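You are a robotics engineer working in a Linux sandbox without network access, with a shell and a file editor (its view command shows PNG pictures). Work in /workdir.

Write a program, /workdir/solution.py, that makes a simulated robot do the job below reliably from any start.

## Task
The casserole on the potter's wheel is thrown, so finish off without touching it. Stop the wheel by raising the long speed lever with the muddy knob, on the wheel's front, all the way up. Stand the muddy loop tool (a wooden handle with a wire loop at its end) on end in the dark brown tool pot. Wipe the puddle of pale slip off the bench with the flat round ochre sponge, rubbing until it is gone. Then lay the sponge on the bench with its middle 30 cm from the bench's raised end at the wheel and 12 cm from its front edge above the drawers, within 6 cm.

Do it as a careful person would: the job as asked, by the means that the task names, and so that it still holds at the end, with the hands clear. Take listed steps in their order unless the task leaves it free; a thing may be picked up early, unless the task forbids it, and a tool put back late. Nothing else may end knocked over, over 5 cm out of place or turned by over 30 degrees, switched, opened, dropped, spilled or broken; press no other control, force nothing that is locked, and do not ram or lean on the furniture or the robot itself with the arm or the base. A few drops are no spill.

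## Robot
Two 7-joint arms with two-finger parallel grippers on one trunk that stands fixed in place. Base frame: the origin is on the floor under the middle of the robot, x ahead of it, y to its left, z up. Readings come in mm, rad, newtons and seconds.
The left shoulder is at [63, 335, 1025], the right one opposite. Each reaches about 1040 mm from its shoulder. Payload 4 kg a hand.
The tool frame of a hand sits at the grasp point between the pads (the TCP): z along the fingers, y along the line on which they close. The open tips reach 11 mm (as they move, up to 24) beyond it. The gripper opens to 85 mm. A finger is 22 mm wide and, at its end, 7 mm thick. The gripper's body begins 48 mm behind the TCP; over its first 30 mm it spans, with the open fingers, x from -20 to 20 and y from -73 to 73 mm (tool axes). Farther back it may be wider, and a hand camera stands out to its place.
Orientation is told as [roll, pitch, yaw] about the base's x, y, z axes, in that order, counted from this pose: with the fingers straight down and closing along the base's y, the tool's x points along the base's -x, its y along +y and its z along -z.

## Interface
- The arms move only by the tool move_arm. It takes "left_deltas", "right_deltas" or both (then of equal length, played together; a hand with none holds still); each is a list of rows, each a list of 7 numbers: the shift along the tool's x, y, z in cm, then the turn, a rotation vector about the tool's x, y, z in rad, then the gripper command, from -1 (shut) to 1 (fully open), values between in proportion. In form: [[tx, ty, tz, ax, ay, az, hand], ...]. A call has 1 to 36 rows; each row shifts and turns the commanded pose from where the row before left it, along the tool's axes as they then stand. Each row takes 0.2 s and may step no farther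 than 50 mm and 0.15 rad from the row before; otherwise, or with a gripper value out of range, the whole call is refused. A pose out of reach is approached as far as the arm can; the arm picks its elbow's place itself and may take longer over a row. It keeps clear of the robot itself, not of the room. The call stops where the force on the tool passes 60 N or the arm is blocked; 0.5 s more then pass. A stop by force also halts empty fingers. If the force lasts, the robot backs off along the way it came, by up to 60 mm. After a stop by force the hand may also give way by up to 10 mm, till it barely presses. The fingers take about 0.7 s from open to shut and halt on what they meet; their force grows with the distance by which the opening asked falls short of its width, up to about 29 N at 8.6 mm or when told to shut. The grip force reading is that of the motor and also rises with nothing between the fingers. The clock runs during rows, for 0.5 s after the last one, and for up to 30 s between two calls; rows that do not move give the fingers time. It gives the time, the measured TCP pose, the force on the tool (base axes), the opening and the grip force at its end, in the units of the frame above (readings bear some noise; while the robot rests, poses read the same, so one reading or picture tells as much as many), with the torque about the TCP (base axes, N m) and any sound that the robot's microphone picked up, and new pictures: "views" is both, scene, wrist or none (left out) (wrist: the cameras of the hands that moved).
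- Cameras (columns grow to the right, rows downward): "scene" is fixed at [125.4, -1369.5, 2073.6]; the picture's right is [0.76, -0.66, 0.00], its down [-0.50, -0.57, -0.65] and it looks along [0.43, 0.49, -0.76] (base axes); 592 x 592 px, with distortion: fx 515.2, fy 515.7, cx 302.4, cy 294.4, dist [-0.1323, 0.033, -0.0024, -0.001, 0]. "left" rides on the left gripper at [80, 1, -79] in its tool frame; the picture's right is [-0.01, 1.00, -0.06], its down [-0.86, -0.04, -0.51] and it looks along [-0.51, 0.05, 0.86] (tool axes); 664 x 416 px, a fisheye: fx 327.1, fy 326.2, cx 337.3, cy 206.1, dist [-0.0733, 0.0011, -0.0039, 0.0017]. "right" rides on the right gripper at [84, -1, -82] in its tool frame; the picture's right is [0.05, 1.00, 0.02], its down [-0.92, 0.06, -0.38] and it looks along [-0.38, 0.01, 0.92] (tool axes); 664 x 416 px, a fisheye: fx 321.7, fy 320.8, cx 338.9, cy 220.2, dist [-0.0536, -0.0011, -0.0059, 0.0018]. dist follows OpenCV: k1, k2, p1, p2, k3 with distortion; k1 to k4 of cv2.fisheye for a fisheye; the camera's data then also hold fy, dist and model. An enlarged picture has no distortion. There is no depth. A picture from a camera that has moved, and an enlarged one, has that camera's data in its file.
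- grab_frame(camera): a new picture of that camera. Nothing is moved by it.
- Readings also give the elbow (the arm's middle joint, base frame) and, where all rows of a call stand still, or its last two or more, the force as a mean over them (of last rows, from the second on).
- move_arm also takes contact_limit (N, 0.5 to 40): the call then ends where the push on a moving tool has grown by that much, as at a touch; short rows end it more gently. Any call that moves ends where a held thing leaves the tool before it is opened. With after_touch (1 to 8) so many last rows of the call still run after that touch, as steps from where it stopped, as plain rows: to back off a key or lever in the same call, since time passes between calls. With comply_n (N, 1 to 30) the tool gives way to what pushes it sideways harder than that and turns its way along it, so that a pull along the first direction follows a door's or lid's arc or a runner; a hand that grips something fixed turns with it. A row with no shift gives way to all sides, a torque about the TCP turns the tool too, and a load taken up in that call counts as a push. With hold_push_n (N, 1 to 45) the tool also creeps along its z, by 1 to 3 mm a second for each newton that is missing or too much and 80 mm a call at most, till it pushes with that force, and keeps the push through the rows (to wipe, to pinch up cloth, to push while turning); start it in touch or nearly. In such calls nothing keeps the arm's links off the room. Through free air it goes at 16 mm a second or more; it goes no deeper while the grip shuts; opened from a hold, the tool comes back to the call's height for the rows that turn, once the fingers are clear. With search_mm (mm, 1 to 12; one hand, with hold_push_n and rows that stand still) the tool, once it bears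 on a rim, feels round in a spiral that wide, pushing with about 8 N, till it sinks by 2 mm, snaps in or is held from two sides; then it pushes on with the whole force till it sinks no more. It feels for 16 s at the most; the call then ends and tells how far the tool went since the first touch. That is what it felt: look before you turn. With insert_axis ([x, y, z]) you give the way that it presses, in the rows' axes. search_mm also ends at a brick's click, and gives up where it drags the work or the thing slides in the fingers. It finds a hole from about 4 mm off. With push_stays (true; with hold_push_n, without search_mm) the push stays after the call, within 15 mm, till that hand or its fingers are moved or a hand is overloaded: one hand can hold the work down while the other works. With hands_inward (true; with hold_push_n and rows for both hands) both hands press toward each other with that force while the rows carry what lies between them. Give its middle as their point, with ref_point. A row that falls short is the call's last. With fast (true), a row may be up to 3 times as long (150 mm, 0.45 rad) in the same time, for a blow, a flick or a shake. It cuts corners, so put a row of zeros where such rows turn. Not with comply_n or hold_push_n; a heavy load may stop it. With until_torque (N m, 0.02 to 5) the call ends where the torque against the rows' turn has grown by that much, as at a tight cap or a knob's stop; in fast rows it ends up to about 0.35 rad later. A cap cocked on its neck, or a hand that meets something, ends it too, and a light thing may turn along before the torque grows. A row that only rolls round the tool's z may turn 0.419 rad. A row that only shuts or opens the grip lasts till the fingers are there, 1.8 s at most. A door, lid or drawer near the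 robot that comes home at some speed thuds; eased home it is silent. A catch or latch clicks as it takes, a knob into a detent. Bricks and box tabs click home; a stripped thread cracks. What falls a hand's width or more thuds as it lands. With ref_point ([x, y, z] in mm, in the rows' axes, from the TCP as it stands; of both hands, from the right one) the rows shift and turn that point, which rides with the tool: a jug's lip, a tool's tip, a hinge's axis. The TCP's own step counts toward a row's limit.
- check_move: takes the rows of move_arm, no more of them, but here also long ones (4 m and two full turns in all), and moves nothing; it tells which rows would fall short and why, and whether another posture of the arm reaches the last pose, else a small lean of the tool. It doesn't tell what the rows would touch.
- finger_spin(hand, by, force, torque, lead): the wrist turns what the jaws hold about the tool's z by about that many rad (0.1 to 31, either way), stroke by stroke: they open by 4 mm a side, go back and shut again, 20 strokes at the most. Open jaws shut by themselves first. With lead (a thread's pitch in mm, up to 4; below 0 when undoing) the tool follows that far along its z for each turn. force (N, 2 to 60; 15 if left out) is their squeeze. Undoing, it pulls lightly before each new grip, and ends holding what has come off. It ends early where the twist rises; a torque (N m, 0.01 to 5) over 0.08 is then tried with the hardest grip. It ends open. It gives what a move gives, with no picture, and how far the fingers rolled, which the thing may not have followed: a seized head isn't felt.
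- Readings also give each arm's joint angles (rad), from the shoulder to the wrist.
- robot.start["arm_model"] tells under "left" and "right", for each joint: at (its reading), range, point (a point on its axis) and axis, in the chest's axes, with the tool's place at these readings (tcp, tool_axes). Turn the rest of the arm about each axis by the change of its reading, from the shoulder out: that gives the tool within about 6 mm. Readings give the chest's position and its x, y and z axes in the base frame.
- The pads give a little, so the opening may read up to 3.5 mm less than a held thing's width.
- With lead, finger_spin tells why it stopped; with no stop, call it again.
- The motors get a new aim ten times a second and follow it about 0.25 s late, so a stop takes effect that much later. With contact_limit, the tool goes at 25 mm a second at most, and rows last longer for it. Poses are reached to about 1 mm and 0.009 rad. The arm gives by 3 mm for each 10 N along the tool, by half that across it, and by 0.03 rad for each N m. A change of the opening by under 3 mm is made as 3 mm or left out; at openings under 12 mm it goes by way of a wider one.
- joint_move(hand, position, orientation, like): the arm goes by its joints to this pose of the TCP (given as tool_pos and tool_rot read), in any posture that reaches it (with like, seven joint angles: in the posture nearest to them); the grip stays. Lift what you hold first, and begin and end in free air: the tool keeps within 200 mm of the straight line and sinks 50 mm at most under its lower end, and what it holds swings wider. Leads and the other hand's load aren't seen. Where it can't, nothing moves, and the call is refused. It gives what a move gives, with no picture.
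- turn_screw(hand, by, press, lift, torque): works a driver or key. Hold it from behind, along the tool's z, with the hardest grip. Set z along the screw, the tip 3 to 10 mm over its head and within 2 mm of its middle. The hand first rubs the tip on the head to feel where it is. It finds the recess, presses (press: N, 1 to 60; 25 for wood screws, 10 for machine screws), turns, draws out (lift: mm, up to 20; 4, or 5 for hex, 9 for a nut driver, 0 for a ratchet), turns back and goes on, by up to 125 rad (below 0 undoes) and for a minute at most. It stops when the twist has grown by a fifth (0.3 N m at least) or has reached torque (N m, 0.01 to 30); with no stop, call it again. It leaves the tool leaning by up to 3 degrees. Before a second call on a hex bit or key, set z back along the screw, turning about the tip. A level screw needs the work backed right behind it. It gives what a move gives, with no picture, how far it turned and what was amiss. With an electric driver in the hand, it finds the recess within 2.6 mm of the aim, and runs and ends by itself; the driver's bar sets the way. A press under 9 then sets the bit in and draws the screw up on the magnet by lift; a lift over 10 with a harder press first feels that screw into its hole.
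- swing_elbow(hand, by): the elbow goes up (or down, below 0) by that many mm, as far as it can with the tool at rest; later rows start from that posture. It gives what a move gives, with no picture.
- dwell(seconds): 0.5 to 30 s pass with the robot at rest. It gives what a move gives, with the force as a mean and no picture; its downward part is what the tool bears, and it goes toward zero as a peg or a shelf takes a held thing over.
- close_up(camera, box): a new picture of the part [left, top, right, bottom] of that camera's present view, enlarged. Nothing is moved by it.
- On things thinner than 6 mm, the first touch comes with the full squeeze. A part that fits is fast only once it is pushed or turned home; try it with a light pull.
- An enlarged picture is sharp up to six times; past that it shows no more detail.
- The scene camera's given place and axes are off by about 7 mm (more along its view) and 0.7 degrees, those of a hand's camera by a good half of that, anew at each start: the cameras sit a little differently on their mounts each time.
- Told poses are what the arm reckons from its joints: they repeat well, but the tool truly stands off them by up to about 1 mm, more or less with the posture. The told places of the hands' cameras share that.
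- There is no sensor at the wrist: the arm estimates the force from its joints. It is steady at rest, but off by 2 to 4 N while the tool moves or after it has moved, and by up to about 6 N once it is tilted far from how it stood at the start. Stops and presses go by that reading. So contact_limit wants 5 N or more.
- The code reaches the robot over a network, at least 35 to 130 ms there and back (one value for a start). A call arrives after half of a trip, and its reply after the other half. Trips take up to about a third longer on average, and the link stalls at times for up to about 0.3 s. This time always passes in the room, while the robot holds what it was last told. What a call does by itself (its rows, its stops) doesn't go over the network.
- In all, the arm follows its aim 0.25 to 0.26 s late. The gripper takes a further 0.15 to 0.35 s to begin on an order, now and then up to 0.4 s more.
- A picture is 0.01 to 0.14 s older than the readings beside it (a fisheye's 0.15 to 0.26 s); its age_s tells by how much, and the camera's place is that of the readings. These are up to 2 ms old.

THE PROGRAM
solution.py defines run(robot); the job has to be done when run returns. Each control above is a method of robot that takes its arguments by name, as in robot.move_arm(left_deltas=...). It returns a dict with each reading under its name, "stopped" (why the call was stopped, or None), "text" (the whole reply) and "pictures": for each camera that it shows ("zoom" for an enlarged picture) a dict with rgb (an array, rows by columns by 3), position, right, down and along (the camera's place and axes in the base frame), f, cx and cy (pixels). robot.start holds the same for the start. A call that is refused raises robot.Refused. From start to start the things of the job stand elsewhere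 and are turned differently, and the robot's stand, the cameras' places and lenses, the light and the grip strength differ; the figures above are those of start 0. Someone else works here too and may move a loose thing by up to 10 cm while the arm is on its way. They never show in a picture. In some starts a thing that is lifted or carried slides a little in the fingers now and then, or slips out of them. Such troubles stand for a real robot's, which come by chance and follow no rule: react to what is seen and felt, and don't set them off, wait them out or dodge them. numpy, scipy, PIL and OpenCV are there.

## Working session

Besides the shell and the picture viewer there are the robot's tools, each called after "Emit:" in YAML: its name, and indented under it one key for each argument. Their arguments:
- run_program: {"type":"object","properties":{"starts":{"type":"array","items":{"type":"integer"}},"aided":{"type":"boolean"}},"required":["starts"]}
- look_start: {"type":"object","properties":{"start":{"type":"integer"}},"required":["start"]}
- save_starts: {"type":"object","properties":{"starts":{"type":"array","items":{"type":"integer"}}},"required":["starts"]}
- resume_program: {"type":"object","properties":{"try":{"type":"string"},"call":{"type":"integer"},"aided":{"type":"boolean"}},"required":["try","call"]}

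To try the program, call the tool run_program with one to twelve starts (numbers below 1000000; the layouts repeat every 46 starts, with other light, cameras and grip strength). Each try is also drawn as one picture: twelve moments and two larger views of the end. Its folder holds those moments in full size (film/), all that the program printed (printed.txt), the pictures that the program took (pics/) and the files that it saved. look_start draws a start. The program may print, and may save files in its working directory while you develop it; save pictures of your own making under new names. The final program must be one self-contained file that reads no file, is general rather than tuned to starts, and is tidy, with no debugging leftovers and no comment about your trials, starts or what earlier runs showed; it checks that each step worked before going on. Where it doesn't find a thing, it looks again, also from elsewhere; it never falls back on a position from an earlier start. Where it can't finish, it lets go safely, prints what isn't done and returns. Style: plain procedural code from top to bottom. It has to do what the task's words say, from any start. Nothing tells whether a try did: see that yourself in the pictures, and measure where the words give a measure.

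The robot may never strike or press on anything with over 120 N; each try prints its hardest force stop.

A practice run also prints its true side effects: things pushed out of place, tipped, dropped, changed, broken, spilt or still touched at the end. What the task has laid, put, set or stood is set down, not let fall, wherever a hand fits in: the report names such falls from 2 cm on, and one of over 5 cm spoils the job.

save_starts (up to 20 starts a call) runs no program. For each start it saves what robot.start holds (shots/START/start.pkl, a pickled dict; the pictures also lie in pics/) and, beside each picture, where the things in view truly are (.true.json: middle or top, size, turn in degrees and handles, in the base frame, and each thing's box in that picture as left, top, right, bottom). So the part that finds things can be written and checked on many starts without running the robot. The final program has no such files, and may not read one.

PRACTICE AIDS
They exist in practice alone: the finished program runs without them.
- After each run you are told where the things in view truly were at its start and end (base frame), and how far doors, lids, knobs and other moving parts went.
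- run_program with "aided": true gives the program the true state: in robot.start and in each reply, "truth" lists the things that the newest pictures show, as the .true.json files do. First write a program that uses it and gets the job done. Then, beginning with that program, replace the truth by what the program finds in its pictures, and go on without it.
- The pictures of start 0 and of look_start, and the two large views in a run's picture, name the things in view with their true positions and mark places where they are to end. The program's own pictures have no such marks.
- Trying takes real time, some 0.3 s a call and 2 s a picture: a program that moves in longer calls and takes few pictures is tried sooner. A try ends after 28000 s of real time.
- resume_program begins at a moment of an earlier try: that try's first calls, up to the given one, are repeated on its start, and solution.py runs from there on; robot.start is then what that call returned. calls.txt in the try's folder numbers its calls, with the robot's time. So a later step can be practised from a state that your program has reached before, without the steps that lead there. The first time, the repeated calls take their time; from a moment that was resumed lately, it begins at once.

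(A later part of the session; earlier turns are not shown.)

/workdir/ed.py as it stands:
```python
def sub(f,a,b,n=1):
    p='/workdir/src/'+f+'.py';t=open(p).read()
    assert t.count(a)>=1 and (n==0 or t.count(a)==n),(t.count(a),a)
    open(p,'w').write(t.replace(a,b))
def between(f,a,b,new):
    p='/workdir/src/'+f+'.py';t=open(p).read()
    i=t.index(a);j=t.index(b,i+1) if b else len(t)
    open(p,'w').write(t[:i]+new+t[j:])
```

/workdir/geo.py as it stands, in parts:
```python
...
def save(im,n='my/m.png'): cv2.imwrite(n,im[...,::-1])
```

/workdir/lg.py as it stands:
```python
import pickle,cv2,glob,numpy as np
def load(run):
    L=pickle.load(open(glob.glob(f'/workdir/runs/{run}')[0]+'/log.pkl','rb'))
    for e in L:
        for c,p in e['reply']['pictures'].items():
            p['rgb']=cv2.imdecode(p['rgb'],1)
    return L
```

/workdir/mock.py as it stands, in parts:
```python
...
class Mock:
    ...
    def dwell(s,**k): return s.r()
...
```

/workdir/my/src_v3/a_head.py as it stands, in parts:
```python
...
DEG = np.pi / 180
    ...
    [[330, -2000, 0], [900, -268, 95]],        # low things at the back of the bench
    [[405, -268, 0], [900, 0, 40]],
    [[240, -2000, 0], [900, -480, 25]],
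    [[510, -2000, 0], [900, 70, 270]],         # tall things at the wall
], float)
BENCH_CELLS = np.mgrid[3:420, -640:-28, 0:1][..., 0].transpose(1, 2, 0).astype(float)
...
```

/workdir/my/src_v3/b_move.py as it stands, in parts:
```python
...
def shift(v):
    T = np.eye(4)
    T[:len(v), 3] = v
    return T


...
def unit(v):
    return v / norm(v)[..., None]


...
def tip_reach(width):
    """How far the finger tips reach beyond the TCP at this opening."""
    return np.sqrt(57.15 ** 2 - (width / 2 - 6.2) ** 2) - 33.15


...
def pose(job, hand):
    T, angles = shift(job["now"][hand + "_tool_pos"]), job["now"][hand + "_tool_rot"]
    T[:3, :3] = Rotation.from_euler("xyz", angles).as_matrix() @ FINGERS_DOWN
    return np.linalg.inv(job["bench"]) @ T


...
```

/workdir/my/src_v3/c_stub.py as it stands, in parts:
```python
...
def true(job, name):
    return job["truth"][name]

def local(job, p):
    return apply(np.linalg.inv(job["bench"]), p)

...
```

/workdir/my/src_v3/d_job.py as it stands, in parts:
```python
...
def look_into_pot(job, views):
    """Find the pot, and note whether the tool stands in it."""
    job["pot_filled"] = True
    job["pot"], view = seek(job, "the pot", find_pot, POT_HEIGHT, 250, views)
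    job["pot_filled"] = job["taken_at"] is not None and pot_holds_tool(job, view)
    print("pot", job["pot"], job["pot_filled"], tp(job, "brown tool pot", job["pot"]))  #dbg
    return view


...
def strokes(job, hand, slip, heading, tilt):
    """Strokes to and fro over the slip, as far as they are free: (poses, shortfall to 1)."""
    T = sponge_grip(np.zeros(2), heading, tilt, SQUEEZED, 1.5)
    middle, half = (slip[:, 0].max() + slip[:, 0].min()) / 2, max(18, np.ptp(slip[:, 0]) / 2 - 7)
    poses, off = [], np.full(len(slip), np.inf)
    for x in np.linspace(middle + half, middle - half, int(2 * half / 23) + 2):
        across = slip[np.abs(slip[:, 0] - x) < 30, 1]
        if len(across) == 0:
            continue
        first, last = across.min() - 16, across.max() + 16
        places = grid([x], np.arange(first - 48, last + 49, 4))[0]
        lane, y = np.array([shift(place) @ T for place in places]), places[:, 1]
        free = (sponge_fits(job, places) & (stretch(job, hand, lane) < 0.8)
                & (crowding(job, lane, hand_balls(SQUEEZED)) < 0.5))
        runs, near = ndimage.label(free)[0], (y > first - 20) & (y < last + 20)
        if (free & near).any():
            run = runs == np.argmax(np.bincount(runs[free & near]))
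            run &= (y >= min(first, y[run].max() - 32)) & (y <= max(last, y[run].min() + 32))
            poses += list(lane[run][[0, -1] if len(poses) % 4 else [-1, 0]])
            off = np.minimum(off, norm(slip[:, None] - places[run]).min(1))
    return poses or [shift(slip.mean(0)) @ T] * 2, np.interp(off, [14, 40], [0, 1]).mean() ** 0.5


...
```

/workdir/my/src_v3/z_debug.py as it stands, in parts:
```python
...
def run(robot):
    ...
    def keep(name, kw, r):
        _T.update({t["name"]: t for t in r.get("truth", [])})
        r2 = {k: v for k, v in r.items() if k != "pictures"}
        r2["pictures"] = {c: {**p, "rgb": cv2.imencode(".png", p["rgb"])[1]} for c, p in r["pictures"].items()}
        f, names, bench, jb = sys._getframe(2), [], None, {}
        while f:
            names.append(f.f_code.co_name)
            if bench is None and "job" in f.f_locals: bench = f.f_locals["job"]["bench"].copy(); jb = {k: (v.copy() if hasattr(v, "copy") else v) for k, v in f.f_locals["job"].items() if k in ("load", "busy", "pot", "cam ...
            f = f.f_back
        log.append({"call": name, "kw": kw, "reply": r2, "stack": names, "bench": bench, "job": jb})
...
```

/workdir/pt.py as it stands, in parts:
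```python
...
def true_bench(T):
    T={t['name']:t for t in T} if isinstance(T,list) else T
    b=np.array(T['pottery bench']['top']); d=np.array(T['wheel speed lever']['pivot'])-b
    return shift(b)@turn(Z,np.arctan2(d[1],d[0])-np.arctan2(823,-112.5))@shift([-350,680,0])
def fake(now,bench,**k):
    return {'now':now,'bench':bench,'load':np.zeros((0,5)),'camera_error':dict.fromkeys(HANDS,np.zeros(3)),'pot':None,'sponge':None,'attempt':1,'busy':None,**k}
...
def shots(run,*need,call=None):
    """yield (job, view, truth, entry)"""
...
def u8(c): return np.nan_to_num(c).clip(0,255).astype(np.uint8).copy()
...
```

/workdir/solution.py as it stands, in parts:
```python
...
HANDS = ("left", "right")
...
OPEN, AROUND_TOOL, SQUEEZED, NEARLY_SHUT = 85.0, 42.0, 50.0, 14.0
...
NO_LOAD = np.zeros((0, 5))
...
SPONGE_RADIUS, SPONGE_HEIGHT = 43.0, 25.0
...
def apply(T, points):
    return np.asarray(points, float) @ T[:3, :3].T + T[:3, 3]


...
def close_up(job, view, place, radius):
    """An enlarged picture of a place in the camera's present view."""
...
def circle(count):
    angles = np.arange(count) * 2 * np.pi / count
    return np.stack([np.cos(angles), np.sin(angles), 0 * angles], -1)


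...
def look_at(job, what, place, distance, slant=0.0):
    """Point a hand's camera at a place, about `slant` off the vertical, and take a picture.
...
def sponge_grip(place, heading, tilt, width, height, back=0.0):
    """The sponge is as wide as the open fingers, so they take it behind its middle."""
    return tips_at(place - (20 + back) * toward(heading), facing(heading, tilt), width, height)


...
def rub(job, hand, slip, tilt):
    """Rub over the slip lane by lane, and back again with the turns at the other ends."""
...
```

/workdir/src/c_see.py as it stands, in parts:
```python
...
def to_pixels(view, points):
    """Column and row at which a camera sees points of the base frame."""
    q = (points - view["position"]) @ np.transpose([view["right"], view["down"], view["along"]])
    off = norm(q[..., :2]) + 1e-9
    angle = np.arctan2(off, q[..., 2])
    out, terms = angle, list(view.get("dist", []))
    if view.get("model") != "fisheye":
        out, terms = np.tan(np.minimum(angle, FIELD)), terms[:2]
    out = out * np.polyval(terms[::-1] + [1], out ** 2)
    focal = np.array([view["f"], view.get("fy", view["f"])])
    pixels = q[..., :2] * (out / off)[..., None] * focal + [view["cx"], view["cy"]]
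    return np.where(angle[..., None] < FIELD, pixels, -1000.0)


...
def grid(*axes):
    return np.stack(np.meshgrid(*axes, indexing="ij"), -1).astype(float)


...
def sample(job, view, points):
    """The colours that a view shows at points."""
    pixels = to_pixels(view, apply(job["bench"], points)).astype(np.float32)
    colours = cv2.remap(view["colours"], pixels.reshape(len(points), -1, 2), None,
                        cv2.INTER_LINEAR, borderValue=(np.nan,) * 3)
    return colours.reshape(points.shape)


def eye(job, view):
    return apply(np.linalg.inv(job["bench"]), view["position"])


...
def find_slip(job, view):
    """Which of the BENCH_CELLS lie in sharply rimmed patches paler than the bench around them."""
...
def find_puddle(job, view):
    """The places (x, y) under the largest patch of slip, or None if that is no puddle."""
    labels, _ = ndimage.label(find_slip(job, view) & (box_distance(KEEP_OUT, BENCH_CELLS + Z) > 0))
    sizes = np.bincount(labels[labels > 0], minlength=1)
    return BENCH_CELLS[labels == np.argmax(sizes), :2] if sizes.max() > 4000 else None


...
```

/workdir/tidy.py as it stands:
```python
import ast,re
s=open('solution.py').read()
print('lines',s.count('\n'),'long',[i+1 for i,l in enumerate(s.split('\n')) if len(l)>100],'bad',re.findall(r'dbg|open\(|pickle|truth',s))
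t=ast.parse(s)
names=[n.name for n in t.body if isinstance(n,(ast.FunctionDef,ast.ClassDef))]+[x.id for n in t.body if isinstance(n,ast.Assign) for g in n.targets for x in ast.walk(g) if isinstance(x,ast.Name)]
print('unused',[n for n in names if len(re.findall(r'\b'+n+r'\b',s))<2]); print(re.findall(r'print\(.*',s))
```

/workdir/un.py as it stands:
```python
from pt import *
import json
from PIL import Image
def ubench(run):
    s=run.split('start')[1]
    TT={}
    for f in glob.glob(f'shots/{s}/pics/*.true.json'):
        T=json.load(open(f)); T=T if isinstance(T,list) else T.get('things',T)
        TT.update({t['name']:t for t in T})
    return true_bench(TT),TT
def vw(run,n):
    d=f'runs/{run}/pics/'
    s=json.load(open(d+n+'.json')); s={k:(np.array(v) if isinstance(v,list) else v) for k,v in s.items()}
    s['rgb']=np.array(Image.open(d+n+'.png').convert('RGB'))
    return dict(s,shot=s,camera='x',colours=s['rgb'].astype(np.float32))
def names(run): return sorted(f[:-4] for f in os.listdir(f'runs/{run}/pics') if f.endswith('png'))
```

View /workdir/my/a.png

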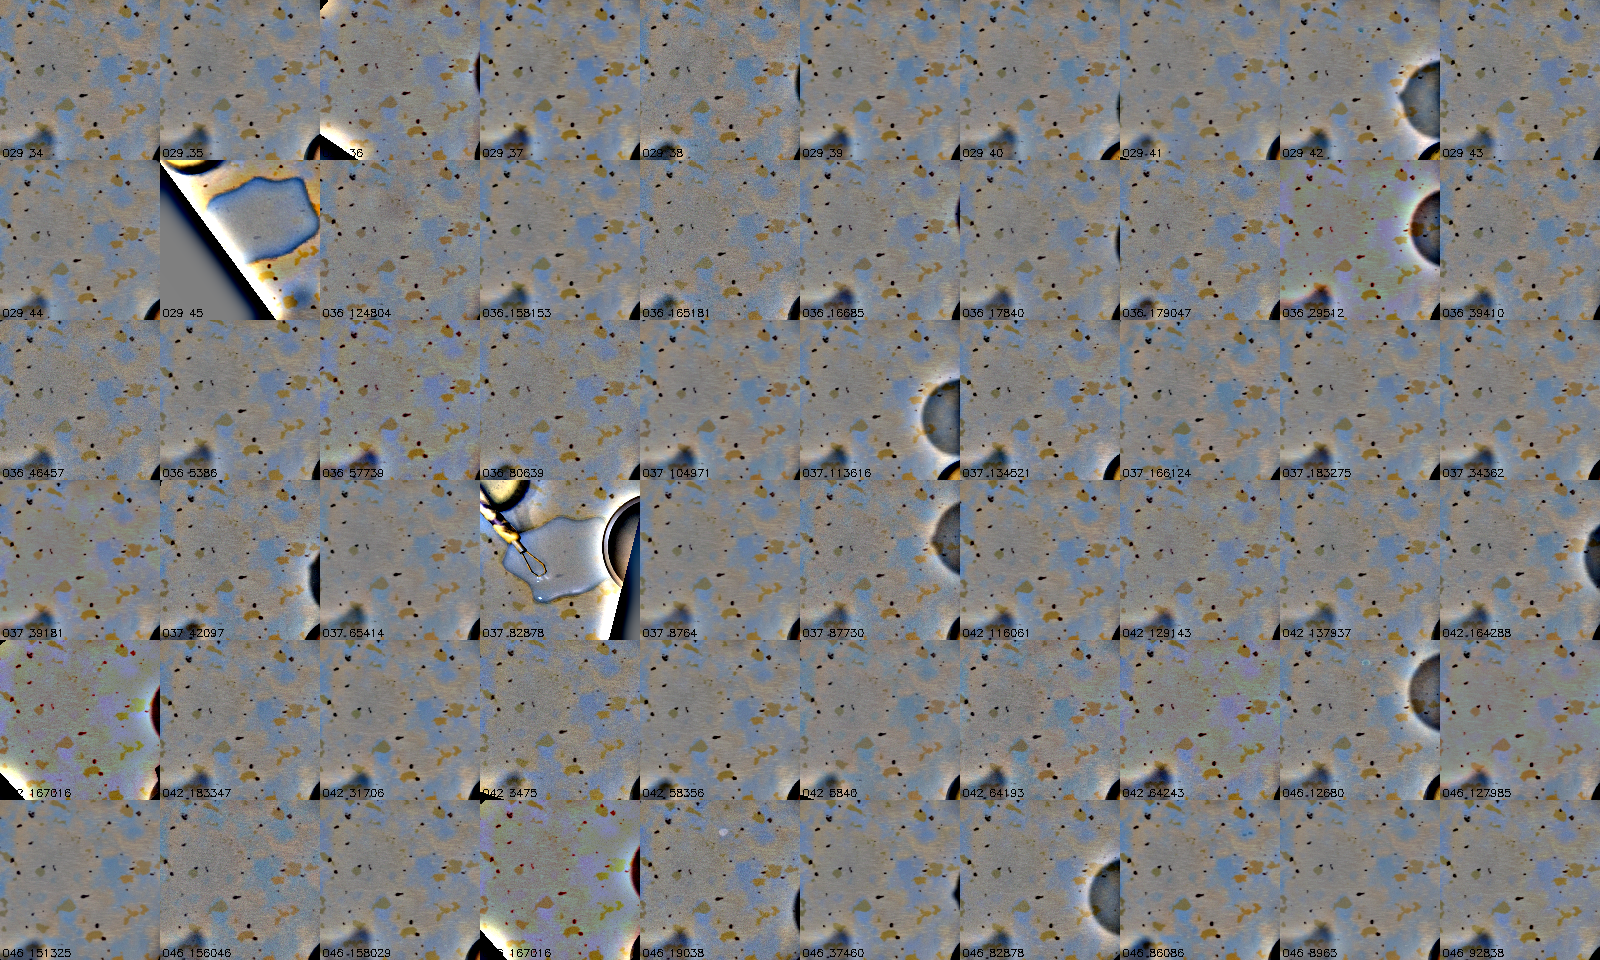

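```bash
cd /workdir && cat build.sh src/z_debug.py && sed -n 84,126p runs/046_start19038/calls.txt | tr '\n' ';' && python - <<'E'
from un import *
import pickle
for run in ('046_start19038','046_start12680','029_start42','046_start82878','046_start8963','046_start86086'):
    B,TT=ubench(run); job=fake(None,B); S=pickle.load(open(f"shots/{run.split('start')[1]}/start.pkl",'rb'))
    print(run,local(job,TT['brown tool pot']['centre']))
    for n in [n for n in names(run) if 'zoom' not in n][-5:]:
        h=n[4:]; v=vw(run,n); p=S['pictures'][h]
        def cam(p):
            T=shift(p['position']); T[:3,:3]=np.transpose([p['right'],p['down'],p['along']]); return T
        T=np.linalg.inv(B)@cam(v)@np.linalg.inv(cam(p))@pose({'now':S,'bench':np.eye(4)},h)
        print('  ',n,T[:3,3],'tilt %.0f'%(np.arccos(-T[2,2])/DEG),'head %.0f'%(np.arctan2(T[1,2],T[0,2])/DEG))
run='046_start19038';B,TT=ubench(run); job=fake(None,B)
for n in ('127_zoom','138_zoom','152_zoom'):
    s=find_slip(job,vw(run,n)); l,k=ndimage.label(s); print(n,[(int((l==i).sum()),BENCH_CELLS[l==i].mean(0)[:2]) for i in range(1,k+1)])
print(repr(B.round(5).tolist()))
E
```

```text
#!/bin/bash
# build.sh [final]
cd /workdir
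python - "$@" <<'P'
import sys
final=len(sys.argv)>1
parts=['a_head','b_move','c_see','d_job']+([] if final else ['z_debug'])
t='\n\n'.join(open(f'src/{p}.py').read() for p in parts)
if final: t=''.join(l for l in t.splitlines(True) if not l.rstrip().endswith('#dbg'))
open('solution.py','w').write(t)
P
# ---- development logging
_T = {}
def _local(job, p): return apply(np.linalg.inv(job["bench"]), p)
def _aided(f):
    def g(*a):
        try: return f(*a)
        except KeyError: return ""
    return g
@_aided
def tb(job, frame):
    b = np.array(_T["pottery bench"]["top"]); d = np.array(_T["wheel speed lever"]["pivot"]) - b
    D = np.linalg.inv(shift(b) @ turn(Z, np.arctan2(d[1], d[0]) - np.arctan2(823, -112.5)) @ shift([-350, 680, 0])) @ frame
    return "ERR %s" % np.array([*D[:3, 3], np.arctan2(D[1, 0], D[0, 0]) / DEG])
@_aided
def tl(job, pivot): return "ERR %s now %s" % (pivot - _local(job, _T["wheel speed lever"]["pivot"]), _T["wheel speed lever"]["now"])
@_aided
def tp(job, name, p): return "ERR %s" % (p - _local(job, _T[name]["centre"])[:2])
@_aided
def tt(job, line):
    t = _T["muddy loop tool"]
    return "ERR %s %.1f" % (apply(np.linalg.inv(lying(line)), _local(job, t["centre"])) - 24.5 * X, (t["yaw"] - (np.arctan2(job["bench"][1, 0], job["bench"][0, 0]) + line[2]) / DEG + 180) % 360 - 180)
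@_aided
def th(job, hand, grip):
    t = _T["muddy loop tool"]
    return "HELD %s tilt %s" % (apply(grip @ np.linalg.inv(pose(job, hand)), _local(job, t["centre"])) - 24.5 * X, t["tilt"])
@_aided
def ts(job, hand):
    t = _T["muddy round sponge"]
    return "SPG %s tilt %s f %s" % (apply(np.linalg.inv(pose(job, hand)), _local(job, t["centre"])), t.get("tilt"), job["now"][hand + "_gripper_force"])
_run = run
def run(robot):
    import pickle, sys, time
    np.set_printoptions(precision=1, suppress=True, linewidth=200)
    log = []
    def keep(name, kw, r):
        _T.update({t["name"]: t for t in r.get("truth", [])})
        r2 = {k: v for k, v in r.items() if k != "pictures"}
        r2["pictures"] = {c: {**p, "rgb": cv2.imencode(".png", p["rgb"])[1]} for c, p in r["pictures"].items()}
        f, names, bench, jb = sys._getframe(2), [], None, {}
        while f:
            names.append(f.f_code.co_name)
            if bench is None and "job" in f.f_locals: bench = f.f_locals["job"]["bench"].copy(); jb = {k: (v.copy() if hasattr(v, "copy") else v) for k, v in f.f_locals["job"].items() if k in ("load", "busy", "pot", "camera_error")}
            f = f.f_back
        log.append({"call": name, "kw": kw, "reply": r2, "stack": names, "bench": bench, "job": jb})
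    class Spy:
        start, Refused = robot.start, robot.Refused
        def __getattr__(self, name):
            def call(**kw):
                try:
                    r = getattr(robot, name)(**kw)
                except robot.Refused as e:
                    print("   REFUSED", name, e); log.append({"call": name, "kw": kw, "reply": {"pictures": {}}, "stack": [], "bench": None}); raise
                keep(name, kw, r)
                odd = [l for l in r["text"].split("\n") if not l.startswith(("left_", "right_", "chest", "time_s", "left joints", "right joints", "stops so", "taken")) and "of its own" not in l]
                if odd: print("   #%d t=%s %s" % (len(log) - 1, r.get("time_s"), name), " | ".join(odd)[:230])
                return r
            return call
    keep("start", {}, robot.start)
    t = time.process_time()
    try:
        _run(Spy())
    finally:
        pickle.dump(log, open("log.pkl", "wb"))
        print("cpu %.1f calls %d sim %s" % (time.process_time() - t, len(log), [e["reply"]["time_s"] for e in log if "time_s" in e["reply"]][-1]))


_run2 = run
def run(robot):
    import contextlib, io
    text = io.StringIO()
    try:
        with contextlib.redirect_stdout(text):
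            _run2(robot)
    finally:
        open("out.txt", "w").write(text.getvalue())
        print("\n".join(l for l in text.getvalue().split("\n") if l.startswith(("Not", "Done", "The "))))
84 172.5 s move_arm;85 173.7 s dwell;86 173.8 s grab_frame;87 176.4 s move_arm;88 180.8 s move_arm;89 181.9 s dwell;90 183.3 s move_arm;91 186.2 s move_arm;92 187.6 s move_arm;93 195.4 s move_arm;94 203.3 s move_arm;95 211.2 s move_arm;96 212.9 s move_arm;97 215.7 s move_arm;98 216.9 s dwell;99 219.9 s move_arm;100 221.1 s dwell;101 221.2 s grab_frame;102 221.4 s close_up;103 224.8 s move_arm;104 226.4 s move_arm;105 232.7 s move_arm;106 234.3 s move_arm;107 235.5 s dwell;108 239.2 s move_arm;109 240.4 s dwell;110 240.6 s grab_frame;111 240.7 s close_up;112 244.7 s move_arm;113 246.7 s move_arm;114 247.9 s move_arm;115 250.9 s move_arm;116 253.1 s move_arm;117 254.7 s move_arm;118 256.9 s move_arm;119 258.2 s dwell;120 258.4 s grab_frame;121 261.5 s move_arm;122 262.6 s dwell;123 262.8 s grab_frame;124 262.9 s close_up;125 264.8 s move_arm;126 272.1 s joint_move;046_start19038 [ 201.1 -351.6   58. ]
   108_right [296.2 -92.4  45.1] tilt 18 head 20
   126_right [  59.8 -113.    53.4] tilt 36 head 45
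   137_right [  60.  -112.4   53.6] tilt 36 head 45
   148_right [  66.7 -300.   198.2] tilt 16 head 1
   151_right [ 173.1 -167.3  199.3] tilt 16 head -0
046_start12680 [ 263.4 -318.1   57. ]
   102_right [273.5 -82.  179. ] tilt 16 head 0
   107_right [294.6 -87.7  45.9] tilt 18 head 10
   126_right [ 76.1 -95.7  77.5] tilt 16 head 44
   137_right [  82.7 -256.5  198.4] tilt 16 head -46
   140_right [ 174.  -168.8  198.7] tilt 16 head 1
029_start42 [ 212.9 -316.1   57. ]
   130_right [268.7 -76.9 177.9] tilt 16 head 2
   135_right [294.5 -86.1  43. ] tilt 12 head 12
   153_right [  65.8 -107.8   66.4] tilt 26 head 46
   164_right [  66.9 -311.7  198.7] tilt 16 head 17
   167_right [ 173.9 -169.7  199.8] tilt 17 head 2
046_start82878 [ 214.5 -320.4   58. ]
   184_right [242.5 -84.2 167.3] tilt 26 head 0
   189_right [292.2 -89.1  46.3] tilt 30 head 10
   205_right [  51.  -119.8   39.6] tilt 46 head 45
   216_right [  67.1 -296.6  198.6] tilt 16 head -1
   219_right [ 171.4 -169.2  199.3] tilt 16 head 0
046_start8963 [ 224.6 -410.8   58. ]
   103_right [ 245.2 -105.   167.2] tilt 26 head 15
   108_right [294.5 -93.   46. ] tilt 36 head 20
   128_right [ 110.7 -299.5   54.3] tilt 36 head -15
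   139_right [  65.2 -297.2  197.9] tilt 16 head 0
   142_right [ 173.4 -168.7  198.5] tilt 16 head 0
046_start86086 [ 218.2 -439.1   57. ]
   109_right [272.3 -81.6 179.6] tilt 16 head -1
   114_right [294.7 -86.9  44.3] tilt 12 head 10
   132_right [  77.4 -262.2   54.5] tilt 36 head -30
   143_right [  81.3 -259.8  199.4] tilt 16 head -45
   147_right [ 173.9 -151.3  199.8] tilt 16 head -14
127_zoom [(782, array([266.3, -61.8])), (52, array([ 279.4, -162.8])), (102, array([301. , -98.1])), (731, array([332.8, -43.4])), (51, array([353.6, -82.4]))]
138_zoom [(939, array([267.7, -63.7])), (105, array([301.6, -97.9])), (709, array([331. , -44.2])), (82, array([358.3, -85. ]))]
152_zoom [(36, array([308.6, -93.7]))]
[[0.99787, -0.06527, 0.0, 508.36061], [0.06527, 0.99787, 0.0, -79.29577], [0.0, 0.0, 1.0, 717.0], [0.0, 0.0, 0.0, 1.0]]
```

```bash
cd /workdir && cat > src/y_spot.py <<'E'
def run(robot):
    np.set_printoptions(precision=1, suppress=True, linewidth=200)
    job = {"robot": robot, "now": robot.start, "attempt": 0, "bench": np.array([[0.99787, -0.06527, 0.0, 508.36061], [0.06527, 0.99787, 0.0, -79.29577], [0.0, 0.0, 1.0, 717.0], [0.0, 0.0, 0.0, 1.0]]),
           "busy": "right", "width": {"left": OPEN, "right": SQUEEZED}, "load": NO_LOAD, "handicap": dict.fromkeys(HANDS, 0.0),
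           "camera_error": dict.fromkeys(HANDS, np.zeros(3)), "taken_at": None, "missed_at": {},
           "pot": np.array([201.1, -351.6]), "pot_filled": True, "sponge": None, "puddle": None}
    tilt = 18 * DEG
    middles = np.vstack([(SPONGE_RADIUS - 12) * circle(12), 14 * circle(4)])
    held = np.linalg.inv(sponge_grip(np.zeros(2), 0, tilt, SQUEEZED, 4, -6)) @ shift([4, 0, 12.5])
    job["load"] = np.array([[*apply(held, m), 14, 5] for m in middles])
    spot = np.array([279., -163, 0])
    def look():
        v = look_at(job, "x", spot, 200, 0); close_up(job, v, spot, 80); print("look", job["now"]["time_s"])
    look()
    job["now"] = robot.dwell(seconds=30); look()
    job["now"] = robot.dwell(seconds=30); look()
    for off, press in ((0, 6), (8, 10)):
        rub(job, "right", spot[:2] + [[off, 0], [off + 1, 3]], tilt - press * DEG)
        look()
E
./build.sh && cat src/y_spot.py >> solution.py
```

```text
(no output)
```

Emit:
resume_program:
  try: "046_start19038"
  call: 109
  aided: true

```text
start 19038: the program ran to its end; ended at 344 s after 32 calls; force stops 0; side effects: sponge is still touched; picture: runs/048_start19038/film.png
truly, at the start (base frame, mm): wheel speed lever middle [753.0, 122.0, 545.0], turned to 20.0 degrees (shut 0.0, open 30.0); muddy loop tool middle [591.0, -395.0, 725.0], turned -131.0 degrees; brown tool pot middle [732.0, -417.0, 775.0], turned -22.0 degrees; muddy round sponge middle [841.0, -139.0, 729.0]; pottery bench top [902.0, -735.0, 717.0], turned -86.0 degrees
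truly, at the end (base frame, mm): wheel speed lever middle [753.0, 116.0, 558.0], turned to 0.0 degrees (shut 0.0, open 30.0); muddy loop tool middle [753.0, -412.0, 788.0], turned -164.0 degrees; brown tool pot middle [732.0, -417.0, 775.0], turned -22.0 degrees; muddy round sponge middle [671.0, -169.0, 748.0]; pottery bench top [902.0, -735.0, 717.0], turned -86.0 degrees; wet clay dab middle [804.0, -72.0, 730.0]; pointed wooden rib middle [907.0, -199.0, 720.0], turned -85.0 degrees; dry clay scrap middle [947.0, -143.0, 719.0], turned -102.0 degrees; middle-sized clay ball middle [900.0, -364.0, 748.0]; dry clay scrap middle [956.0, -151.0, 723.0], turned -113.0 degrees; small clay lump middle [960.0, -176.0, 731.0]; dry clay crumb middle [841.0, 33.0, 639.0], turned -76.0 degrees; plaster block middle [967.0, -249.0, 734.0], turned -86.0 degrees; dry clay crumb middle [892.0, 18.0, 639.0], turned 14.0 degrees; wheel power switch middle [774.0, -2.0, 497.0], turned to 24.0 degrees (shut 0.0, open 24.0); dry clay crumb middle [883.0, 39.0, 638.0], turned -16.0 degrees
truly, parts that move: wheel speed lever turns from 0 (shut) to 30 (open) degrees: 20 at the start, -0 to 20 on the way, 0 at the end; wheel head turns from 0 (shut) to 360 (open) degrees: 25378.2 at the start, 25378.2 to 33827.2 on the way, 33827.2 at the end; wheel power switch turns from 0 (shut) to 24 (open) degrees: 24 at the start, 24 to 24 on the way, 24 at the end; calliper leg turns from 0 (shut) to 70 (open) degrees: 0 at the start, 0 to 0 on the way, 0 at the end; top bench drawer slides from 0 (shut) to 360 (open) mm: 0 at the start, 0 to 0 on the way, 0 at the end; banding wheel top turns from 0 (shut) to 360 (open) degrees: -0 at the start, -0 to -0 on the way, -0 at the end; middle bench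 drawer slides from 0 (shut) to 360 (open) mm: 0 at the start, 0 to 0 on the way, 0 at the end
   approach x right  2.2
look 243.3
   approach x right  2.2
look 277.5
   approach x right  2.2
look 311.0
   approach the puddle right  0.6
rub 0.0 0.0 6 
  rubbed [1.0, 4.1, 1.2] 
  held? 49.9 4.4
   approach x right  2.3
look 326.8
   approach the puddle right  1.0
rub 0.0 0.0 6 
  rubbed [-0.6, 5.8, 2.7] 
  held? 49.9 4.5
   approach x right  2.3
look 343.4
```

```bash
cd /workdir && ./build.sh final && cat > spot3.py <<'E'
from un import *
import sys
run=sys.argv[1]
G=grid(np.arange(330,220,-.35),np.arange(-110,-220,-.35),[0])[:,:,0]
B,TT=ubench(run); job=fake(None,B)
cs=[sample(job,vw(run,n),G) for n in names(run) if 'zoom' in n][-5:]
Image.fromarray(np.hstack([np.vstack([u8(c),u8((c-np.nanmedian(c,(0,1)))*3+140)]) for c in cs])).save('my/a.png')
E
python spot3.py 048_start19038
```

```text
(no output)
```

View /workdir/my/a.png

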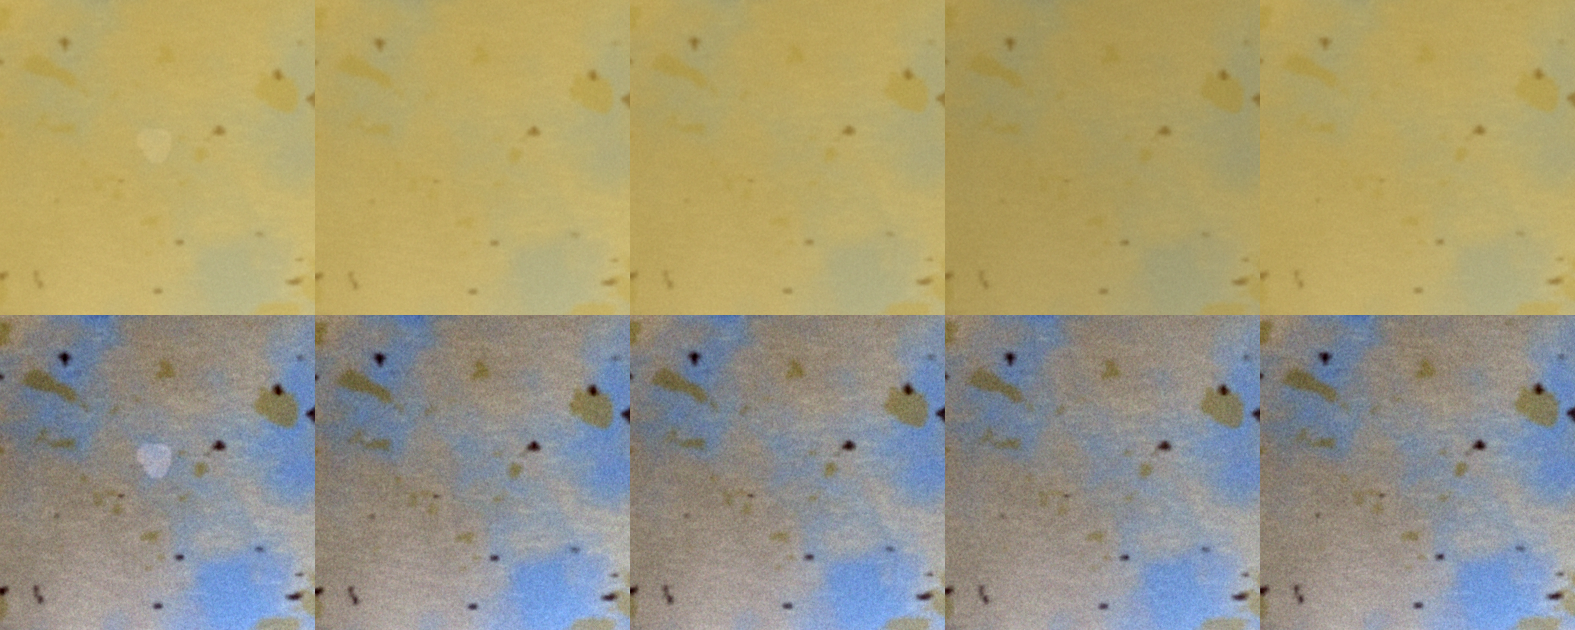

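```bash
cd /workdir && cat > solution.py <<'E'
def run(robot):
    for wait in (0.5, 8, 10, 30, 30):
        print(robot.dwell(seconds=wait)["time_s"])
        robot.close_up(camera="right", box=[240, 20, 440, 220])
E
```

```text
(no output)
```

Emit:
resume_program:
  try: "046_start12680"
  call: 113
  aided: true

```text
start 12680: the program ran to its end; ended at 314 s after 10 calls; force stops 0; side effects: none; picture: runs/049_start12680/film.png
truly, at the start (base frame, mm): wheel speed lever middle [555.0, 242.0, 552.0], turned to 20.0 degrees (shut 0.0, open 30.0); muddy loop tool middle [386.0, -231.0, 732.0], turned 121.0 degrees; brown tool pot middle [534.0, -261.0, 782.0], turned 78.0 degrees; muddy round sponge middle [611.0, -28.0, 736.0]; pottery bench top [601.0, -627.0, 725.0], turned -93.0 degrees; middle-sized clay ball middle [643.0, -258.0, 756.0]; pointed wooden rib middle [668.0, -95.0, 728.0], turned -93.0 degrees; plaster block middle [723.0, -152.0, 742.0], turned -93.0 degrees; small clay ball middle [759.0, -290.0, 753.0]; wet clay dab middle [582.0, 43.0, 738.0]; small clay lump middle [724.0, -78.0, 738.0]; calliper leg middle [540.0, -510.0, 733.0], turned to 0.0 degrees (shut 0.0, open 70.0); banding wheel top middle [749.0, -485.0, 797.0], turned to -0.0 degrees (shut 0.0, open 360.0)
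truly, at the end (base frame, mm): wheel speed lever middle [554.0, 236.0, 566.0], turned to 0.0 degrees (shut 0.0, open 30.0); muddy loop tool middle [546.0, -273.0, 794.0], turned 130.0 degrees; brown tool pot middle [534.0, -261.0, 782.0], turned 78.0 degrees; muddy round sponge middle [394.0, -226.0, 736.0]; pottery bench top [601.0, -627.0, 725.0], turned -93.0 degrees; wet clay dab middle [582.0, 43.0, 738.0]; pointed wooden rib middle [668.0, -95.0, 728.0], turned -93.0 degrees; middle-sized clay ball middle [643.0, -258.0, 756.0]; dry clay scrap middle [703.0, -33.0, 727.0], turned -107.0 degrees; small clay lump middle [724.0, -78.0, 738.0]; plaster block middle [723.0, -152.0, 742.0], turned -93.0 degrees; dry clay scrap middle [724.0, -53.0, 730.0], turned -120.0 degrees; dry clay scrap middle [776.0, -44.0, 731.0], turned 6.0 degrees; square wooden rib middle [756.0, 11.0, 727.0], turned -93.0 degrees; dry clay scrap middle [787.0, -60.0, 729.0], turned -69.0 degrees; small clay ball middle [759.0, -290.0, 753.0]
truly, parts that move: wheel speed lever turns from 0 (shut) to 30 (open) degrees: 20 at the start, -0 to 20 on the way, 0 at the end; calliper leg turns from 0 (shut) to 70 (open) degrees: 0 at the start, 0 to 0 on the way, 0 at the end; banding wheel top turns from 0 (shut) to 360 (open) degrees: -0 at the start, -0 to -0 on the way, -0 at the end; wheel head turns from 0 (shut) to 360 (open) degrees: 22732.4 at the start, 22732.4 to 30739.8 on the way, 30739.8 at the end; wheel power switch turns from 0 (shut) to 24 (open) degrees: 24 at the start, 24 to 24 on the way, 24 at the end; top bench drawer slides from 0 (shut) to 360 (open) mm: 0 at the start, 0 to 0 on the way, 0 at the end; middle bench drawer slides from 0 (shut) to 360 (open) mm: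 0 at the start, 0 to 0 on the way, 0 at the end
233.1
241.7
252.3
283.0
313.6
```

```bash
cd /workdir && ./build.sh final && cmp solution.py my/final_v4.py && python spot3.py $(ls runs | tail -1)
```

```text
(no output)
```

View /workdir/my/a.png

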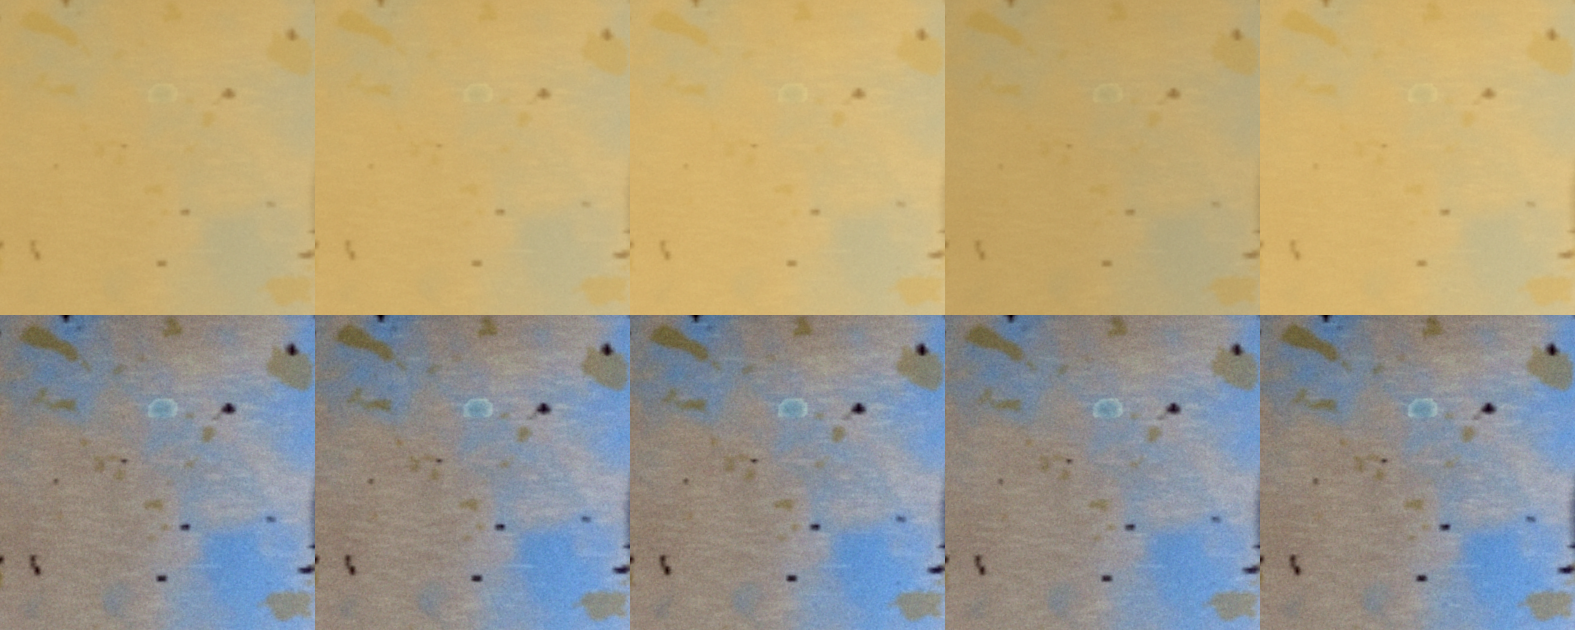

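```bash
cd /workdir && cat > rubs.py <<'E'
from pt import *
import json
for f in sorted(glob.glob('runs/03[159]*/log.pkl')):
    run=f.split('/')[1]; L=load(run); B=true_bench(L[0]['reply']['truth'])
    txt=[l for l in open(f'runs/{run}/out.txt') if l.startswith(('sponge grip','rub ')) or 'slip left' in l]
    pud=None
    for job,view,tr,e in shots(run,'seek','wipe_and_lay',call='grab_frame'):
        pud=find_puddle(job,view); break
    if pud is None: continue
    out=[]
    for e in L:
        if 'rub' in e['stack'] and e['call']=='move_arm' and 'approach' not in e['stack']:
            t={t['name']:t for t in e['reply'].get('truth',[])}.get('muddy round sponge')
            h=[k for k in e['kw'] if 'deltas' in k][0][:-7]
            T=pose({'now':e['reply'],'bench':B},h); hd=unit(T[:2,2])
            nom=apply(T,[0,0,tip_reach(50)-8])[:2]+20*hd
            if t: 
                c=apply(np.linalg.inv(B),t['centre']); out.append((nom,c,t.get('tilt')))
    if out:
        nom,c,tl=out[0]
        print(run,'pud x %d..%d'%(pud[:,0].min(),pud[:,0].max()),'nom',nom,'off',c[:2]-nom,'z %.1f'%c[2],'tilt',tl,'later',out[2][1][:2]-out[2][0],out[2][2],txt[0].split(']')[0][12:],'| head',txt[1].split()[1][:5],[l.split()[2] for l in txt if 'left' in l[:12]])
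R=[]
for s in range(46):
    TT={}
    for f in glob.glob(f'shots/{s}/pics/*.true.json'):
        T=json.load(open(f)); T=T if isinstance(T,list) else T.get('things',T); TT.update({t['name']:t for t in T})
    if 'pointed wooden rib' in TT:
        B=true_bench(TT); t=TT['pointed wooden rib']; R.append(apply(np.linalg.inv(B),t['centre'])[:2].round().tolist()); sz=t['size']
print(R,sz)
E
python rubs.py
```

```text
031_start132 pud x 171..281 nom [273.3 -90. ] off [-1.  -0.6] z 14.0 tilt None later [-0.6  0.3] None right [10. 18. | head -20.0 ['0', '0']
031_start137 pud x 171..282 nom [274.9 -88.5] off [-2.3 -2.3] z 15.0 tilt None later [-2.3 -1.8] None right [30. 42. | head 29.99 ['0', '0']
031_start183 pud x 170..283 nom [275.9 -86.3] off [-3.5 -1.5] z 11.0 tilt None later [-1.7 -1. ] None right [30. 42. | head 20.0 ['0', '0']
031_start39 pud x 172..281 nom [272.7 -93. ] off [-0.1  1. ] z 14.0 tilt None later [ 0.7 -0.7] None right [20. 12. | head 20.0 ['0', '0']
031_start42 pud x 170..279 nom [269.4 -91.6] off [ 1.1 -0.5] z 14.0 tilt None later [1.2 0.3] None right [20. 12. | head -40.0 ['0', '0']
031_start45 pud x 169..280 nom [272.9 -87.1] off [0.4 0.4] z 12.0 tilt None later [ 1.8 -0.1] None right [10. 12. | head 10.0 ['0', '0']
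031_start82 pud x 170..281 nom [273.2 -90.6] off [-0.2 -0.9] z 13.0 tilt None later [ 3.5 -0.8] None right [10. 12. | head -29.9 ['0', '0']
031_start85 pud x 169..277 nom [268.2 -89.4] off [2.8 0.2] z 12.0 tilt None later [4.8 1. ] None right [10. 12. | head 20.0 ['0', '0']
031_start86 pud x 174..278 nom [269.6 -90.5] off [-1.2  0.3] z 12.0 tilt None later [-0.9  0.6] None right [10. 30. | head -29.9 ['0', '0']
031_start88 pud x 176..280 nom [271.6 -93.8] off [-0.4 -0.4] z 16.0 tilt None later [ 0.3 -1.3] None right [10. 12. | head -20.0 ['0', '0']
031_start90 pud x 170..281 nom [273.4 -91.2] off [2.3 1. ] z 15.0 tilt None later [ 2.5 -0.4] None right [20. 12. | head 20.0 ['0', '0']
031_start91 pud x 173..282 nom [275.  -88.9] off [-2.3 -1.8] z 12.0 tilt None later [-2.  -1.1] None right [30. 42. | head 29.99 ['0', '0']
035_start174 pud x 174..281 nom [273.1 -91.3] off [-0.1  0.8] z 15.0 tilt None later [-0.4 -0.2] None right [20. 12. | head -10.0 ['0', '0']
035_start177 pud x 172..281 nom [269.2 -92.1] off [ 0.6 -1.4] z 15.0 tilt None later [0.  1.2] None right [20. 12. | head 20.0 ['0', '0']
035_start178 pud x 173..281 nom [274.3 -94.6] off [-0.3 -0.1] z 16.0 tilt None later [ 0.6 -0.5] None right [20. 18. | head -20.0 ['0', '0']
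035_start229 pud x 170..278 nom [270.5 -90.8] off [ 0.1 -0.1] z 14.0 tilt None later [0.5 0.4] None right [20. 12. | head -10.0 ['0', '0']
035_start275 pud x 172..283 nom [275.  -87.4] off [1.3 0. ] z 12.0 tilt None later [ 2.3 -0.2] None right [10. 12. | head 0.0 ['0', '0']
035_start45 pud x 169..279 nom [272.5 -87.3] off [-0.1 -0.4] z 12.0 tilt None later [1.3 1.6] None right [10. 12. | head -10.0 ['0', '0']
035_start80 pud x 170..280 nom [273.6 -92.1] off [-0.6 -1.1] z 15.0 tilt None later [-1.   1.2] None right [20. 12. | head 40.0 ['0', '0']
035_start81 pud x 171..281 nom [273.6 -87. ] off [-4.9 -0.2] z 12.0 tilt None later [-2.8  0.8] None right [20. 36. | head 20.0 ['0', '0']
035_start83 pud x 176..282 nom [275.2 -94. ] off [1.4 0.2] z 14.0 tilt None later [1.5 0.3] None right [20. 12. | head 20.0 ['0', '0']
035_start84 pud x 174..282 nom [274.7 -87.6] off [ 1.3 -1. ] z 16.0 tilt None later [2.  0.8] None right [10. 12. | head -29.9 ['0', '0']
035_start89 pud x 169..279 nom [271.7 -92.3] off [ 0.5 -1.1] z 14.0 tilt None later [0.1 0.4] None right [20. 12. | head 29.99 ['0', '0']
[[388.0, -146.0], [389.0, -146.0], [388.0, -146.0], [388.0, -146.0], [388.0, -146.0], [388.0, -145.0], [388.0, -146.0]] [64.0, 85.0, 6.0]
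```

```bash
cd /workdir && python - <<'E'
from ed import *
sub('d_job','''    """Strokes to and fro over the slip, as far as they are free: (poses, shortfall to 1)."""''','''    """Strokes over the slip and along its rim, as far as they are free: (poses, shortfall to 1)."""''')
sub('d_job','''    for x in np.linspace(middle + half, middle - half, int(2 * half / 23) + 2):
''','''    for x in middle + np.r_[half + 10, np.linspace(half, -half, int(half / 11.5) + 2), -half - 10]:
''')
sub('a_head','''    [[405, -268, 0], [900, 0, 40]],
''','''    [[405, -268, 0], [900, 0, 40]],
    [[343, -180, 0], [900, -112, 6]],
''')
E
cat mockall.sh; ls my/*.txt; wc -w my/uniq.txt; nproc; (bash mockall.sh $(cat my/uniq.txt) > my/mock_v5.txt 2>&1); cat my/mock_v5.txt
```

```text
# mockall.sh specs...
echo "$@" | tr ' ' '\n' | OMP_NUM_THREADS=1 OPENBLAS_NUM_THREADS=1 xargs -P 2 -n 4 python mock.py > my/mock.txt 2>&1
grep -v "DONE$" my/mock.txt | cut -c1-200; echo "clean: $(grep -c 'DONE$' my/mock.txt) of $#"
my/m1.txt
my/mock.txt
my/mockall_out.txt
my/mockout.txt
my/specs.txt
my/t6.txt
my/uniq.txt
78 my/uniq.txt
2
Still running in the background as job /tmp/bash_jobs.1000/e33963d3b12c (pid 18163).
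```

```bash
cd /workdir && cat my/mock_v5.txt; echo ---- before; cat my/mockall_out.txt; ./build.sh final; python tidy.py
```

```text
46 DONE loop 5.5
1 DONE loop 5.0
5 DONE loop 6.9
9 DONE loop 4.3
55 DONE lever 5.2
58 DONE 1x the loop tool had to be laid down for a better grip; loop 7.5
109 DONE loop 4.2
41 DONE pot 4.5
45 DONE loop 7.2 pot 4.2
91 DONE loop 7.1
42 DONE 1x some slip is left; puddle 12.0 puddle 12.5 puddle 12.5 puddle 11.8 puddle 19.8 puddle 11.6 puddle 12.1 puddle 12.1 puddle 11.7
137 DONE loop 7.1
183 DONE loop 7.1
clean: 65 of 78
---- before
46 DONE loop 5.5
1 DONE loop 4.9
5 DONE loop 6.9
55 DONE lever 5.2
58 DONE 1x the loop tool had to be laid down for a better grip; loop 7.8
109 DONE loop 4.2
44 DONE LIMIT pot 4.5
45 DONE 1x the loop tool had to be laid down for a better grip; loop 7.3
42 FAILED 1x some slip is left; 3x no arm reaches the puddle; puddle 11.7 puddle 11.7 puddle 11.7 puddle 11.7
91 DONE loop 7.1
137 DONE loop 7.1
183 DONE loop 7.1
clean: 66 of 78
lines 1515 long [] bad []
unused []
['print("The attempt failed:", mishap)', 'print("Not done: " + "; ".join(words for _, words in steps if words) if steps else "Done.")']
```

```bash
cd /workdir && cp solution.py my/final_v5.py
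```

```text
(no output)
```

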